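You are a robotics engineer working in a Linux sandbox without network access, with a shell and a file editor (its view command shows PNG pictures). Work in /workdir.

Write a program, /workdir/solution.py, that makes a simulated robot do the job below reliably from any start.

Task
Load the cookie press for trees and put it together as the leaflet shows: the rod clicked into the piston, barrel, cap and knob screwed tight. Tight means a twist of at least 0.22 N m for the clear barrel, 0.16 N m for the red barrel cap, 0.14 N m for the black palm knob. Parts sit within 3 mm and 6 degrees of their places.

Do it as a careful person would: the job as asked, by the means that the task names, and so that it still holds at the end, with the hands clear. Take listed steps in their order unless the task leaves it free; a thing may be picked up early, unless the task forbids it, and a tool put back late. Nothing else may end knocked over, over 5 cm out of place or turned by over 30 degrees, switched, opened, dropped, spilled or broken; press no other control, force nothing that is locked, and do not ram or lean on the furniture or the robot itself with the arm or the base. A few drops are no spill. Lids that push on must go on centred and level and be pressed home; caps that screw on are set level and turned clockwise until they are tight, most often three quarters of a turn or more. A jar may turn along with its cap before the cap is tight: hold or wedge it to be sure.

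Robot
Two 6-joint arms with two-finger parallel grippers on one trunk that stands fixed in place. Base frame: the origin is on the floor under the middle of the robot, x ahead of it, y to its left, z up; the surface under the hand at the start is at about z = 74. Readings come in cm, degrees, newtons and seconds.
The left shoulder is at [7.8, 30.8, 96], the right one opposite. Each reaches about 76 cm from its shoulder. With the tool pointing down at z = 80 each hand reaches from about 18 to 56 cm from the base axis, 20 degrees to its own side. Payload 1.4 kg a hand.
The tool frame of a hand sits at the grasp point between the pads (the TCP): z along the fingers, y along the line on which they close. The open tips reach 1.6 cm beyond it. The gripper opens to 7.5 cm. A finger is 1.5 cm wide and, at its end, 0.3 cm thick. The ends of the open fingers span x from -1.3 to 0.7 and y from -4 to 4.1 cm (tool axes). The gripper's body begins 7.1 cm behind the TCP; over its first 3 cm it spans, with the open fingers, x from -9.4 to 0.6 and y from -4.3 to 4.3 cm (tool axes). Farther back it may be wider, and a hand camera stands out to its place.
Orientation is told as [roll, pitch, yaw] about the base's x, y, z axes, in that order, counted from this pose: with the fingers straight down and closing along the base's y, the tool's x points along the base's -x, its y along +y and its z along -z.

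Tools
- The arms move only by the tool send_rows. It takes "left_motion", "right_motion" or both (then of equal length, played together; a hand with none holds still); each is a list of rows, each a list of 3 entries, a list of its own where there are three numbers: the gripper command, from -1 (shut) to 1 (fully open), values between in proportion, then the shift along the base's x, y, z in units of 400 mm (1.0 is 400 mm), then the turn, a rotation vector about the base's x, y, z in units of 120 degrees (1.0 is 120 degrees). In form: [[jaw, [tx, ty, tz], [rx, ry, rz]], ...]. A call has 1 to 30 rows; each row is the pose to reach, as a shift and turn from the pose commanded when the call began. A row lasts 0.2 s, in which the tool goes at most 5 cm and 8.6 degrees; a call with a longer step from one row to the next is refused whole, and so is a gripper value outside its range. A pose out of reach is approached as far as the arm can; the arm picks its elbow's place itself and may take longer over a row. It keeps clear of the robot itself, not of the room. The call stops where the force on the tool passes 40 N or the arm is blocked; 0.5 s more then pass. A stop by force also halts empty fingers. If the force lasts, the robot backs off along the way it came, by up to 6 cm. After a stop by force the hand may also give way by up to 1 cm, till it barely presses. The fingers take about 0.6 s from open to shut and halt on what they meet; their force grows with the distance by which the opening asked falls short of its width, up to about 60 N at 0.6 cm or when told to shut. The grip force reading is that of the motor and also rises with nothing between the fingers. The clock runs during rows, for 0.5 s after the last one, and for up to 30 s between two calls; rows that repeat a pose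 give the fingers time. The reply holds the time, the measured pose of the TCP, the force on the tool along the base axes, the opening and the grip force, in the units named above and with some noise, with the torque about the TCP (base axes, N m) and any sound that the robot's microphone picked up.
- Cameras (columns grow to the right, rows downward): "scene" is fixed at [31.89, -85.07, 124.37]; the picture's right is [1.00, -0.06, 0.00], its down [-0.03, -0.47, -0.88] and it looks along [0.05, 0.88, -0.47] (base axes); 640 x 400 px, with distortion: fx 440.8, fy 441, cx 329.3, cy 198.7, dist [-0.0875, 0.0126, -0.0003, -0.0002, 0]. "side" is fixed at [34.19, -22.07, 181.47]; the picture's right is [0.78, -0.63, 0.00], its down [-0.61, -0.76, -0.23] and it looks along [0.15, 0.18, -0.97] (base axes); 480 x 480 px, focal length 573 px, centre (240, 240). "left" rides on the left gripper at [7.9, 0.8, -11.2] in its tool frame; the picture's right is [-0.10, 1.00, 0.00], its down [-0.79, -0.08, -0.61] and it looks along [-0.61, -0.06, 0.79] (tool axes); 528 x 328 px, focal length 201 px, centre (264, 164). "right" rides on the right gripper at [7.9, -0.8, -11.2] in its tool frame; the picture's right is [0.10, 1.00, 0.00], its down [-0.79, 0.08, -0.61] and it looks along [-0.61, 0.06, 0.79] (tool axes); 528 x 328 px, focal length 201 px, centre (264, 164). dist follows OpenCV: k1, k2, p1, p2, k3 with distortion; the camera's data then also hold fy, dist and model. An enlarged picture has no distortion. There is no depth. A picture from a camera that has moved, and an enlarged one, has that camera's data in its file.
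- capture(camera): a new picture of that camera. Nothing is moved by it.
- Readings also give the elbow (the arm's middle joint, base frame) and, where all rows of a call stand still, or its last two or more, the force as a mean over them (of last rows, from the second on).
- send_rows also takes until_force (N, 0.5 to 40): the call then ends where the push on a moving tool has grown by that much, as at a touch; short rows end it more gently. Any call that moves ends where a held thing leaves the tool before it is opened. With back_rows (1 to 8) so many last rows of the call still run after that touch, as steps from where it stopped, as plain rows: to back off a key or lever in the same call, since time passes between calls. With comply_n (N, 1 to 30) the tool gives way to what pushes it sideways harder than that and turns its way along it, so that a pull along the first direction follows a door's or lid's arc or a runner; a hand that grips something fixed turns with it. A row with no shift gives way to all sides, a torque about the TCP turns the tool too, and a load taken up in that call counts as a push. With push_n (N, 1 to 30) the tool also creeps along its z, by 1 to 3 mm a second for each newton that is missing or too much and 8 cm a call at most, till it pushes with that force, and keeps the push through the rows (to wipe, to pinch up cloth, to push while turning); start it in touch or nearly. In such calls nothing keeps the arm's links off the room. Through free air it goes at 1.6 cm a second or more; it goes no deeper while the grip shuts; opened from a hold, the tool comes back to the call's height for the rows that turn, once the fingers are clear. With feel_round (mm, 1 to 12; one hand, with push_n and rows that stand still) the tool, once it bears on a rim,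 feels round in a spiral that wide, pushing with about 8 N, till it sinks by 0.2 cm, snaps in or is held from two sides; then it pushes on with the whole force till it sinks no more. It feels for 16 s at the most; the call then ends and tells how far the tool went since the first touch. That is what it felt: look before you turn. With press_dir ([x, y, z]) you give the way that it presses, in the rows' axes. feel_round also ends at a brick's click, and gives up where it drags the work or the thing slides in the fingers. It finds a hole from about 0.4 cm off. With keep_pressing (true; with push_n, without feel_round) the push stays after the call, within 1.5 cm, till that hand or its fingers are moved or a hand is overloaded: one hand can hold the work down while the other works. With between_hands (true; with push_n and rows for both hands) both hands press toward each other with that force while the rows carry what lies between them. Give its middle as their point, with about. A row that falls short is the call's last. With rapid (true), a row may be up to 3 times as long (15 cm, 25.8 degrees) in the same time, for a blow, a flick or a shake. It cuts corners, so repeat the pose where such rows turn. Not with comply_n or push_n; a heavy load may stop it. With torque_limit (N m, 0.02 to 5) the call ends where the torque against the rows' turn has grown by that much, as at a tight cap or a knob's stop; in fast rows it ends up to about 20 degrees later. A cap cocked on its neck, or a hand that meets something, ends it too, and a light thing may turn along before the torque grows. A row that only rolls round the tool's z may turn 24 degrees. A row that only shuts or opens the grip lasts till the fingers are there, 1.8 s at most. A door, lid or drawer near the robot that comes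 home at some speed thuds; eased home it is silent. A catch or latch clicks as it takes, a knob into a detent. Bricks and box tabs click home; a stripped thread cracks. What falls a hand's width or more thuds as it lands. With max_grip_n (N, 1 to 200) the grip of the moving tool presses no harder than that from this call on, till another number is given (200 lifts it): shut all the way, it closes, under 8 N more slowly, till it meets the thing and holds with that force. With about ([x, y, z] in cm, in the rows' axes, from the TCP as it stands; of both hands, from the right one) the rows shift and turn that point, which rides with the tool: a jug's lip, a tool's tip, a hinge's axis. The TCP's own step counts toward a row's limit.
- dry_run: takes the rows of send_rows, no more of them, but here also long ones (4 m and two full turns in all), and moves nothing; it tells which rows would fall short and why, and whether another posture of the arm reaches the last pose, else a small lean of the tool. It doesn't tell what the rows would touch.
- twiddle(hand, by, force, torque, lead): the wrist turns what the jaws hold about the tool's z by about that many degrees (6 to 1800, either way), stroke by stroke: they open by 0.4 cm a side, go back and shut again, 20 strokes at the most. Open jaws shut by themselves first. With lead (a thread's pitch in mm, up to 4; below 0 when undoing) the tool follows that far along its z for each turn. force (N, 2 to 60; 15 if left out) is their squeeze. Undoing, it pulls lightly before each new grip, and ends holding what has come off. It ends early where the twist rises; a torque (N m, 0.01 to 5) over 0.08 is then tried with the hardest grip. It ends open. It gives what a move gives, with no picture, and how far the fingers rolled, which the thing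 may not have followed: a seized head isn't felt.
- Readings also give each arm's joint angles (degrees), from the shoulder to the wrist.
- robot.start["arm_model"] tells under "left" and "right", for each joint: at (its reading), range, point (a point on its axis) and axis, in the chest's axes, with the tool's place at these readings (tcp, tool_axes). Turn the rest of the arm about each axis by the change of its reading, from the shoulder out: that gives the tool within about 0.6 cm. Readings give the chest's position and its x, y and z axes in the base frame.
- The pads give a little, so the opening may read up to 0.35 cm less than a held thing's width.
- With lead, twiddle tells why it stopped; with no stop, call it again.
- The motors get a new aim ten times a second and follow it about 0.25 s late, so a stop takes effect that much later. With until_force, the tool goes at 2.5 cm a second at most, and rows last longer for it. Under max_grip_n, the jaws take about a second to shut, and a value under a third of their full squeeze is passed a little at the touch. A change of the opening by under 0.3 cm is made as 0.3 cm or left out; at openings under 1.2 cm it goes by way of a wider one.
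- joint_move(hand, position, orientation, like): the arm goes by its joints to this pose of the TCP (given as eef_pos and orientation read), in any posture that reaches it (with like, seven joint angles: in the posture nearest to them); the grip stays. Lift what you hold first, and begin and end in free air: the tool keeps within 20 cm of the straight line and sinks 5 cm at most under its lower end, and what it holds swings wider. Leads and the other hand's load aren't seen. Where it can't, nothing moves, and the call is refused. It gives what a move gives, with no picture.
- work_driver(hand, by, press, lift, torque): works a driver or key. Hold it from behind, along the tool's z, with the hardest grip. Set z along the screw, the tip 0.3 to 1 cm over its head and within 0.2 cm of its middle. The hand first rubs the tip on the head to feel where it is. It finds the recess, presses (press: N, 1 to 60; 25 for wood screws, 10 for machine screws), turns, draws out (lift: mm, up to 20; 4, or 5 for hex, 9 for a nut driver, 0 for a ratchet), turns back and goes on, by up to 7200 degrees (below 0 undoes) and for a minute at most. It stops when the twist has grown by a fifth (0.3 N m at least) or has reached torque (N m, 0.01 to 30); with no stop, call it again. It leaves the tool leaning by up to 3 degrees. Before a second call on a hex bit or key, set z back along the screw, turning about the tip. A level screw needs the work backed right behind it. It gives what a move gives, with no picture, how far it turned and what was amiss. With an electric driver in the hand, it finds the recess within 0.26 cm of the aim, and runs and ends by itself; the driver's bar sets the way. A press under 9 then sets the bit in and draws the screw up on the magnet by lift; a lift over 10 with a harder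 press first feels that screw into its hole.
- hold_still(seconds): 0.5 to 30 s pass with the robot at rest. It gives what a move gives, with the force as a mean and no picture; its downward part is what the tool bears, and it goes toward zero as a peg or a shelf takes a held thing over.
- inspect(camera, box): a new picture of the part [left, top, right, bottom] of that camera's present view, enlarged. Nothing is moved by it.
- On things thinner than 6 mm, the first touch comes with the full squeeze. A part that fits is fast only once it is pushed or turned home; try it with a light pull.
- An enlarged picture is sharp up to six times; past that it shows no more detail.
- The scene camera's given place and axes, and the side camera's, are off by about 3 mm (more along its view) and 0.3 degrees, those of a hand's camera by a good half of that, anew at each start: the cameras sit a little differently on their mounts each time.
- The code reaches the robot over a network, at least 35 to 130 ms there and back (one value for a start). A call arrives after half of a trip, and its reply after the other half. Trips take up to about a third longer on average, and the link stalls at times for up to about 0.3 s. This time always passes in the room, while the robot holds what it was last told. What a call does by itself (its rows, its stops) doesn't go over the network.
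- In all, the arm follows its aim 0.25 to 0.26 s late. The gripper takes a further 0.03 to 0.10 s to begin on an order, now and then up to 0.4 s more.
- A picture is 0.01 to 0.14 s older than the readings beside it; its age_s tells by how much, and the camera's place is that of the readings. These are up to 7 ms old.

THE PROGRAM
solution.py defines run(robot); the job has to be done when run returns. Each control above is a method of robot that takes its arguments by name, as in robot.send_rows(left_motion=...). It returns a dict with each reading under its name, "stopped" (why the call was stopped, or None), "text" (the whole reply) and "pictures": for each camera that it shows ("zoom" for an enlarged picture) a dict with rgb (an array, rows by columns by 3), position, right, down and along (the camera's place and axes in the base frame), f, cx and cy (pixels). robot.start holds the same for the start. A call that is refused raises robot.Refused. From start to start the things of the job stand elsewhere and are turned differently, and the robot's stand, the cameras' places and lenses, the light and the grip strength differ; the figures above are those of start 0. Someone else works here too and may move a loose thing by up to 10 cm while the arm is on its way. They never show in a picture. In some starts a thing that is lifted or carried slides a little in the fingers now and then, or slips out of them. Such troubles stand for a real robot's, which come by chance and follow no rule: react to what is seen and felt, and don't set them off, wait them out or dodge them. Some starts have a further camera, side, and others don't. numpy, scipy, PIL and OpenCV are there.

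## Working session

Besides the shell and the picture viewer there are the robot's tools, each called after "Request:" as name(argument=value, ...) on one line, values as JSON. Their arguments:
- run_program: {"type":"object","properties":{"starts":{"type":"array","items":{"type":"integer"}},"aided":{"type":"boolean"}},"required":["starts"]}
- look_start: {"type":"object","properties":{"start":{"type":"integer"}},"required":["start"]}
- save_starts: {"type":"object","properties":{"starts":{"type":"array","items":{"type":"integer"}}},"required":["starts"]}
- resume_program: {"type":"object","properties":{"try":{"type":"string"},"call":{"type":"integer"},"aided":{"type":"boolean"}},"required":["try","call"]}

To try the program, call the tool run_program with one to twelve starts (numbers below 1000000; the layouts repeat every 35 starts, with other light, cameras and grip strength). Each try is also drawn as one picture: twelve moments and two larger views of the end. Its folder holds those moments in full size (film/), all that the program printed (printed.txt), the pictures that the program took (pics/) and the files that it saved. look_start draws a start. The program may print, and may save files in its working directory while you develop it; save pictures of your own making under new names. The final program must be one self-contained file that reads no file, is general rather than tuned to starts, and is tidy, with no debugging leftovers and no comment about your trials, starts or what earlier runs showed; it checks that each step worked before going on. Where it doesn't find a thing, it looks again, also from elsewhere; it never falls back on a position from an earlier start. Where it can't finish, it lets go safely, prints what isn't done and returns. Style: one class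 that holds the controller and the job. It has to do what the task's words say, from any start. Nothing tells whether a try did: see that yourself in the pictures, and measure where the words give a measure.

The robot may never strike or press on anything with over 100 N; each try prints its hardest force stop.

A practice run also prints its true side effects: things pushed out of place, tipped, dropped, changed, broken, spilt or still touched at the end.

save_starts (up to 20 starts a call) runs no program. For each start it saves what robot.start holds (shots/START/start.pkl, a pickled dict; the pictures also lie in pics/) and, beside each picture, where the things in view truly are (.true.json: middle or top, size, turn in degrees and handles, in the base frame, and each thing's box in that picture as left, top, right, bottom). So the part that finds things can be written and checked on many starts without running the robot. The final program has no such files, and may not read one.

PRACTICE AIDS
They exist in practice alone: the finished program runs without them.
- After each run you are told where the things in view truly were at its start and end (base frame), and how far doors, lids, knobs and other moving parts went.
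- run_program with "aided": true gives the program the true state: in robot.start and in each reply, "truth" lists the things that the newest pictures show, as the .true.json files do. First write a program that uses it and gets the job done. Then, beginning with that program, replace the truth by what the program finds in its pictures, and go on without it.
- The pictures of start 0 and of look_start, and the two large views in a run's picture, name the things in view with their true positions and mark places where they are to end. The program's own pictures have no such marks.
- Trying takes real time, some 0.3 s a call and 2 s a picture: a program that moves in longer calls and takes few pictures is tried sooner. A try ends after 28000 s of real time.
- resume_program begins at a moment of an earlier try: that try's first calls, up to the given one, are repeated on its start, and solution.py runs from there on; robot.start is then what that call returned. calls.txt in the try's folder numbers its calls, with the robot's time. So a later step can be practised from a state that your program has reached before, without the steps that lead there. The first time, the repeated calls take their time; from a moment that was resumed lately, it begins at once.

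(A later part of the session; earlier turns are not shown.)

```bash
cd /workdir; ./lg runs/015_start0 | grep -v "j0.71\|@\|max_grip"
```

```text
#113 t93 send l n5 j-1.00 d[-0.09  2.81 -6.06]  p [30.31, -3.85, 85.43] F [0.3, -1.5, 21.8] T [0.16, 0.34, -0.03] w 5.04 g 59.8  
#114 t96 send l n10 j-1.00 d[ 0.33 -2.14  0.04]  p [30.48, -4.13, 85.47] F [-1.9, 1.1, 19.5] T [-0.11, -0.31, 0.02] w 5.04 g 59.9  
   TRUE barrel [30.1, -4.5, 81.1] t0 y-15.0 | ring [30.1, -4.5, 75.3] t0 y-2.0 |
#116 t98 send l n10 j-1.00 d[-1.66 -0.25 -0.06]  p [30.3, -4.35, 85.35] F [1.6, -2.1, 22.4] T [0.4, 0.11, 0.05] w 5.04 g 60.1  
   TRUE barrel [30.1, -4.5, 81.0] t0 y-75.0 | ring [30.1, -4.5, 75.3] t0 y-2.0 |
#118 t101 send l n10 j-1.00 d[-1.93  2.12 -0.1 ]  p [29.89, -4.24, 85.03] F [1.4, -2.3, 21.5] T [0.21, 0.24, 0.09] w 5.04 g 59.9  
   TRUE barrel [30.1, -4.5, 81.0] t0 y-135.0 | ring [30.1, -4.5, 75.3] t0 y-2.0 |
#120 t102 send l n5 j-1.00 d[ 3.46 -2.74  5.92]  p [30.24, -4.17, 85.42] F [-0.5, -0.3, 0.2] T [-0.09, 0.04, -0.02] w 5.04 g 60.5  
CHECKPOINT s0 call 126
#127 t115 send l n5 j-1.00 d[-0.14  2.79 -5.97]  p [30.42, -3.51, 85.23] F [0.5, -1.3, 21.1] T [-0.09, 0.09, 0.02] w 5.04 g 59.7  
#128 t117 send l n10 j-1.00 d[ 0.47 -2.08  0.02]  p [30.68, -3.63, 85.26] F [-3.3, 2.3, 19.1] T [-0.14, -0.38, 0.02] w 5.04 g 60.1  
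   TRUE barrel [30.3, -4.1, 81.0] t0 y165.0 | ring [30.3, -4.1, 75.3] t0 y-2.0 |
#130 t120 send l n10 j-1.00 d[-1.55 -0.36 -0.09]  p [30.64, -3.93, 85.17] F [-1.3, 1.9, 19.8] T [-0.25, -0.41, 0.01] w 5.04 g 60.3  
   TRUE barrel [30.4, -4.1, 81.0] t1 y105.0 | ring [30.3, -4.1, 75.3] t1 y-3.0 |
#132 t122 send l n10 j-1.00 d[-1.97  1.94 -0.11]  p [30.28, -4.06, 84.96] F [0.4, -0.3, 20.9] T [-0.4, -0.09, -0.02] w 5.04 g 60.4  
   TRUE barrel [30.4, -4.1, 80.9] t1 y46.0 | ring [30.4, -4.1, 75.3] t1 y-3.0 |
#134 t124 send l n5 j-1.00 d[ 3.52 -2.79  5.93]  p [30.62, -3.94, 85.35] F [-0.7, -0.2, -0.2] T [-0.06, 0.01, 0.01] w 5.04 g 59.8  
CHECKPOINT s1 call 142
#143 t138 send l n5 j-1.00 d[-0.1   2.78 -5.94]  p [30.48, -3.13, 85.27] F [0.9, -2.4, 22.6] T [0.27, 0.29, 0.04] w 5.04 g 59.8  
#144 t140 send l n10 j-1.00 d[ 0.41 -2.17  0.02]  p [30.53, -3.35, 85.3] F [-2.8, 4.7, 21.0] T [-0.43, -0.09, 0.03] w 5.04 g 59.8  
   TRUE barrel [30.5, -3.8, 80.9] t0 y-15.0 | ring [30.5, -3.7, 75.3] t0 y-4.0 |
#146 t143 send l n10 j-1.00 d[-1.66 -0.35 -0.08]  p [30.6, -3.47, 85.17] F [-1.3, 2.4, 21.2] T [-0.05, -0.27, 0.07] w 5.04 g 60.0  
   TRUE barrel [30.5, -3.7, 80.8] t0 y-75.0 | ring [30.5, -3.7, 75.3] t0 y-4.0 |
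#148 t146 send l n10 j-1.00 d[-2.02  2.05 -0.09]  p [30.41, -3.52, 84.91] F [0.5, -0.6, 21.1] T [0.1, 0.22, 0.04] w 5.04 g 60.1  
   TRUE barrel [30.5, -3.7, 80.8] t0 y-135.0 | ring [30.5, -3.7, 75.3] t0 y-4.0 |
#150 t147 send l n5 j-1.00 d[ 3.45 -2.69  5.82]  p [30.6, -3.67, 85.28] F [2.2, -3.9, 0.7] T [0.0, 0.1, -0.06] w 5.04 g 59.9  
CHECKPOINT s2 call 156
#157 t159 send l n5 j-1.00 d[-0.15  2.84 -5.96]  p [30.71, -3.11, 85.18] F [-0.8, 0.0, 19.3] T [-0.15, 0.08, 0.0] w 5.04 g 59.7  
#158 t162 send l n10 j-1.00 d[ 0.49 -2.27  0.01]  p [30.88, -3.35, 85.26] F [-0.6, -1.5, 21.2] T [0.0, -0.06, 0.03] w 5.04 g 60.4  
   TRUE barrel [30.5, -3.7, 80.8] t0 y165.0 | ring [30.5, -3.7, 75.3] t0 y-5.0 |
#160 t164 send l n10 j-1.00 d[-1.68 -0.44 -0.07]  p [30.77, -3.68, 85.12] F [-1.5, 0.8, 20.4] T [-0.29, -0.32, 0.02] w 5.04 g 60.3  
   TRUE barrel [30.6, -3.8, 80.7] t1 y106.0 | ring [30.5, -3.7, 75.3] t1 y-5.0 |
#162 t167 send l n10 j-1.00 d[-2.1   2.07 -0.07]  p [30.48, -3.54, 84.91] F [-1.8, 3.5, 20.0] T [-0.42, -0.3, 0.04] w 5.04 g 60.5  
   TRUE barrel [30.6, -3.8, 80.7] t1 y46.0 | ring [30.6, -3.7, 75.3] t1 y-6.0 |
#164 t168 send l n5 j-1.00 d[ 3.47 -2.61  5.85]  p [30.62, -3.6, 85.19] F [-0.7, -0.3, 0.7] T [-0.06, 0.0, 0.04] w 5.04 g 60.0  
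CHECKPOINT s3 call 170
#171 t181 send l n5 j-1.00 d[-0.15  2.81 -5.93]  p [30.76, -2.99, 85.14] F [-2.1, 1.1, 20.1] T [-0.43, -0.15, 0.03] w 5.04 g 60.1  
#172 t183 send l n10 j-1.00 d[ 0.45 -2.08  0.04]  p [30.81, -3.2, 85.18] F [-3.6, 4.8, 20.0] T [-0.51, -0.13, 0.06] w 5.04 g 59.6  
   TRUE barrel [30.6, -3.6, 80.7] t0 y-14.0 | ring [30.6, -3.6, 75.3] t0 y-6.0 |
#174 t186 send l n10 j-1.00 d[-1.56 -0.31 -0.07]  p [30.74, -3.4, 85.05] F [-1.5, 2.6, 19.4] T [-0.34, -0.29, 0.07] w 5.04 g 60.2  
   TRUE barrel [30.6, -3.6, 80.6] t0 y-74.0 | ring [30.6, -3.6, 75.3] t0 y-6.0 |
#176 t189 send l n10 j-1.00 d[-1.95  2.01 -0.11]  p [30.64, -3.26, 84.83] F [-2.1, 2.9, 19.7] T [-0.39, -0.19, -0.01] w 5.04 g 60.5  
   TRUE barrel [30.6, -3.6, 80.6] t0 y-134.0 | ring [30.6, -3.5, 75.3] t0 y-7.0 |
#178 t190 send l n5 j-1.00 d[ 3.55 -2.66  5.83]  p [30.91, -3.3, 85.16] F [-0.3, -0.2, 0.0] T [-0.01, 0.03, 0.0] w 5.04 g 60.1  
CHECKPOINT s4 call 184
#185 t202 send l n5 j-1.00 d[-0.11  2.72 -5.87]  p [30.77, -2.65, 85.03] F [-2.1, -0.2, 19.3] T [-0.15, -0.04, 0.02] w 5.04 g 59.9  
#186 t205 send l n10 j-1.00 d[ 0.43 -2.19  0.01]  p [31.05, -2.82, 85.11] F [-2.9, 1.7, 19.0] T [-0.12, -0.36, -0.03] w 5.04 g 60.2  
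   TRUE barrel [30.8, -3.3, 80.6] t1 y166.0 | ring [30.7, -3.2, 75.3] t1 y-7.0 |
#188 t207 send l n10 j-1.00 d[-1.7  -0.37 -0.08]  p [30.9, -3.2, 84.98] F [-0.3, 0.3, 19.9] T [-0.28, -0.3, -0.01] w 5.04 g 59.2  
   TRUE barrel [30.8, -3.3, 80.6] t1 y106.0 | ring [30.7, -3.2, 75.3] t1 y-8.0 |
#190 t210 send l n10 j-1.00 d[-2.08  2.07 -0.08]  p [30.67, -3.21, 84.78] F [-0.1, -0.3, 20.0] T [-0.45, -0.06, 0.08] w 5.04 g 60.1  
   TRUE barrel [30.8, -3.3, 80.5] t1 y47.0 | ring [30.7, -3.2, 75.3] t1 y-9.0 |
#192 t212 send l n5 j-1.00 d[ 3.49 -2.67  5.75]  p [30.74, -3.17, 85.04] F [-0.4, 2.0, 0.5] T [-0.04, 0.0, 0.0] w 5.04 g 60.3  
CHECKPOINT s5 call 198
#199 t224 send l n5 j-1.00 d[-0.11  2.72 -5.78]  p [30.51, -2.34, 84.94] F [-0.2, -0.6, 20.0] T [0.22, 0.25, -0.03] w 5.04 g 59.4  
#200 t226 send l n10 j-1.00 d[ 0.55 -2.04  0.01]  p [31.34, -2.21, 85.0] F [-0.3, 1.6, 19.0] T [-0.24, -0.12, 0.12] w 5.04 g 59.5  
   TRUE barrel [31.4, -2.6, 80.5] t0 y-12.0 | ring [31.4, -2.6, 75.3] t0 y-54.0 |
#202 t229 send l n10 j-1.00 d[-1.51 -0.4  -0.11]  p [31.4, -3.08, 84.87] F [1.9, -1.3, 20.0] T [0.22, 0.22, 0.1] w 5.04 g 59.8  
   TRUE barrel [31.4, -3.4, 80.5] t0 y-73.0 | ring [31.4, -3.4, 75.3] t0 y-113.0 |
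#204 t232 send l n10 j-1.00 d[-2.01  1.88 -0.12]  p [30.64, -3.33, 84.7] F [0.9, -0.8, 21.7] T [0.12, 0.16, 0.18] w 5.04 g 59.5  
   TRUE barrel [30.6, -3.7, 80.5] t0 y-133.0 | ring [30.6, -3.7, 75.3] t0 y-172.0 |
#206 t233 send l n5 j-1.00 d[ 3.51 -2.67  5.71]  p [30.72, -2.95, 85.02] F [-2.6, 3.8, 0.4] T [-0.04, 0.0, 0.01] w 5.04 g 60.1  
CHECKPOINT s6 call 213
#214 t246 send l n5 j-1.00 d[-0.19  2.78 -5.76]  p [30.55, -2.33, 85.03] F [-0.1, 1.1, 21.0] T [-0.15, 0.0, 0.03] w 5.04 g 59.6  
#215 t248 send l n10 j-1.00 d[ 0.37 -2.07  0.04]  p [30.87, -2.4, 85.07] F [-0.4, -0.1, 21.0] T [0.37, -0.13, 0.24] w 5.04 g 59.8  
   TRUE barrel [30.6, -2.7, 80.5] t0 y168.0 | ring [30.6, -2.7, 75.3] t0 y129.0 |
#217 t251 send l n10 j-1.00 d[-1.61 -0.29 -0.06]  p [30.53, -3.04, 84.95] F [-0.2, 0.4, 21.8] T [0.18, 0.3, 0.02] w 5.04 g 59.7  
   TRUE barrel [30.5, -3.1, 80.5] t0 y108.0 | ring [30.5, -3.1, 75.3] t0 y69.0 |
#219 t254 send l n10 j-1.00 d[-1.94  2.02 -0.09]  p [30.09, -2.57, 84.7] F [-0.5, -0.7, 22.5] T [0.13, 0.0, 0.15] w 5.04 g 59.2  
   TRUE barrel [30.2, -2.8, 80.5] t0 y48.0 | ring [30.2, -2.8, 75.3] t0 y10.0 |
#221 t255 send l n5 j-1.00 d[ 3.49 -2.65  5.62]  p [30.58, -2.6, 85.03] F [-1.0, 2.9, 0.9] T [-0.06, 0.05, 0.0] w 5.04 g 59.9  
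CHECKPOINT s7 call 227
#228 t267 send l n5 j-1.00 d[-0.15  2.72 -5.72]  p [30.57, -2.01, 84.84] F [-2.1, 1.3, 19.5] T [-0.12, 0.23, -0.15] w 5.04 g 59.9  
#229 t270 send l n10 j-1.00 d[ 0.42 -2.07  0.02]  p [31.44, -2.12, 84.93] F [2.6, -1.4, 20.6] T [0.05, 0.09, 0.23] w 5.02 g 59.6  
   TRUE barrel [31.4, -2.5, 80.5] t0 y-10.0 | ring [31.4, -2.5, 75.3] t0 y-48.0 |
#231 t272 send l n10 j-1.00 d[-1.61 -0.32 -0.08]  p [31.17, -2.71, 84.8] F [1.4, -0.8, 20.1] T [-0.14, 0.08, 0.16] w 5.02 g 59.3  
   TRUE barrel [31.1, -2.9, 80.5] t0 y-69.0 | ring [31.1, -2.9, 75.3] t0 y-108.0 |
#233 t275 send l n10 j-1.00 d[-1.99  1.99 -0.1 ]  p [30.56, -2.58, 84.6] F [-0.4, -1.7, 19.9] T [-0.31, -0.12, 0.22] w 5.02 g 59.1  
   TRUE barrel [30.6, -2.9, 80.5] t0 y-129.0 | ring [30.6, -2.9, 75.3] t0 y-168.0 |
#235 t277 send l n5 j-1.00 d[ 3.51 -2.63  5.59]  p [30.72, -2.37, 84.96] F [1.7, -2.2, 0.2] T [-0.05, 0.02, 0.01] w 5.02 g 59.2  
CHECKPOINT s8 call 241
```

```bash
cd /workdir && ls -la . src runs && wc -l src/*.py *.py
```

```text
.:
total 1120
drwxr-xr-x  9 agent agent   4096 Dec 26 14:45 .
drwxr-xr-x 22 root  root    4096 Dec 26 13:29 ..
drwxr-xr-x  2 agent agent   4096 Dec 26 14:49 __pycache__
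-rw-r--r--  1 agent agent    126 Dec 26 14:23 build.py
-rw-r--r--  1 agent agent 984377 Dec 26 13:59 cal0.pkl
-rw-r--r--  1 agent agent   3245 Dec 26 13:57 cal0.py
-rw-r--r--  1 agent agent   4832 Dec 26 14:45 dev.py
-rw-r--r--  1 agent agent   1788 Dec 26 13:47 dev0.py
-rw-r--r--  1 agent agent   3839 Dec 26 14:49 ex.py
-rw-r--r--  1 agent agent   7152 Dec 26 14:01 fit0.py
-rw-r--r--  1 agent agent    976 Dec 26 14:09 g0.py
-rw-r--r--  1 agent agent   1413 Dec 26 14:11 k1.py
-rw-r--r--  1 agent agent   2241 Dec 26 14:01 kin0.py
-rwxr-xr-x  1 agent agent    201 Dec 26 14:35 lg
-rw-r--r--  1 agent agent    657 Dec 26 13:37 mont.py
drwxr-xr-x  2 agent agent   4096 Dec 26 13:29 pics
-rw-r--r--  1 agent agent  41302 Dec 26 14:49 press.py
-rw-r--r--  1 agent agent    923 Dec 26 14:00 prof0.py
-rw-r--r--  1 agent agent   2511 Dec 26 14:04 prof1.py
-rw-r--r--  1 agent agent   3416 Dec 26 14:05 prof2.py
drwxr-xr-x 23 agent agent   4096 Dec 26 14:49 runs
drwxr-xr-x 37 agent agent   4096 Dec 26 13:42 shots
-rw-r--r--  1 agent agent    470 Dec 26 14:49 solution.py
drwxr-xr-x  2 agent agent   4096 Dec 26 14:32 src
drwxr-xr-x  3 agent agent   4096 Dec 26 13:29 start0
-rw-r--r--  1 agent agent    778 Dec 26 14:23 t1.py
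drwxr-xr-x  2 agent agent   4096 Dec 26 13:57 v

runs:
total 92
drwxr-xr-x 23 agent agent 4096 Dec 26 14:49 .
drwxr-xr-x  9 agent agent 4096 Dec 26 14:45 ..
drwxr-xr-x  4 agent agent 4096 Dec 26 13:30 001_start0
drwxr-xr-x  4 agent agent 4096 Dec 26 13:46 004_start0
drwxr-xr-x  4 agent agent 4096 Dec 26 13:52 005_start0
drwxr-xr-x  4 agent agent 4096 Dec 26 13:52 005_start13
drwxr-xr-x  4 agent agent 4096 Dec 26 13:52 005_start18
drwxr-xr-x  4 agent agent 4096 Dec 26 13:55 006_start0
drwxr-xr-x  4 agent agent 4096 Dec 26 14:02 007_start35
drwxr-xr-x  4 agent agent 4096 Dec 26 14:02 007_start36
drwxr-xr-x  4 agent agent 4096 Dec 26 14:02 007_start37
drwxr-xr-x  4 agent agent 4096 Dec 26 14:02 007_start39
drwxr-xr-x  4 agent agent 4096 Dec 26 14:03 007_start40
drwxr-xr-x  4 agent agent 4096 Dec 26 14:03 007_start41
drwxr-xr-x  4 agent agent 4096 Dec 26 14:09 008_start26
drwxr-xr-x  5 agent agent 4096 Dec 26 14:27 009_start0
drwxr-xr-x  5 agent agent 4096 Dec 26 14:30 010_start0
drwxr-xr-x  5 agent agent 4096 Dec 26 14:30 010_start13
drwxr-xr-x  5 agent agent 4096 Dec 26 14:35 011_start0
drwxr-xr-x  5 agent agent 4096 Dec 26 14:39 012_start0
drwxr-xr-x  5 agent agent 4096 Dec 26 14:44 013_start0
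drwxr-xr-x  5 agent agent 4096 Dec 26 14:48 014_start0
drwxr-xr-x  5 agent agent 4096 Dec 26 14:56 015_start0

src:
total 56
drwxr-xr-x 2 agent agent  4096 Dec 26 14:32 .
drwxr-xr-x 9 agent agent  4096 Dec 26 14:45 ..
-rw-r--r-- 1 agent agent 13785 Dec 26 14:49 p1_head.py
-rw-r--r-- 1 agent agent  8020 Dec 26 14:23 p2_fit.py
-rw-r--r-- 1 agent agent  3090 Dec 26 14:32 p3_space.py
-rw-r--r-- 1 agent agent 11388 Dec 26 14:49 p4_core.py
-rw-r--r-- 1 agent agent  3897 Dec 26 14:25 p5_route.py
-rw-r--r-- 1 agent agent  1122 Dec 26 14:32 p6_grasp.py
   323 src/p1_head.py
   150 src/p2_fit.py
    67 src/p3_space.py
   233 src/p4_core.py
    68 src/p5_route.py
    18 src/p6_grasp.py
     2 build.py
    52 cal0.py
    75 dev.py
    33 dev0.py
    60 ex.py
   118 fit0.py
    16 g0.py
    25 k1.py
    39 kin0.py
    14 mont.py
   859 press.py
    15 prof0.py
    40 prof1.py
    46 prof2.py
     8 solution.py
    16 t1.py
  2277 total
```

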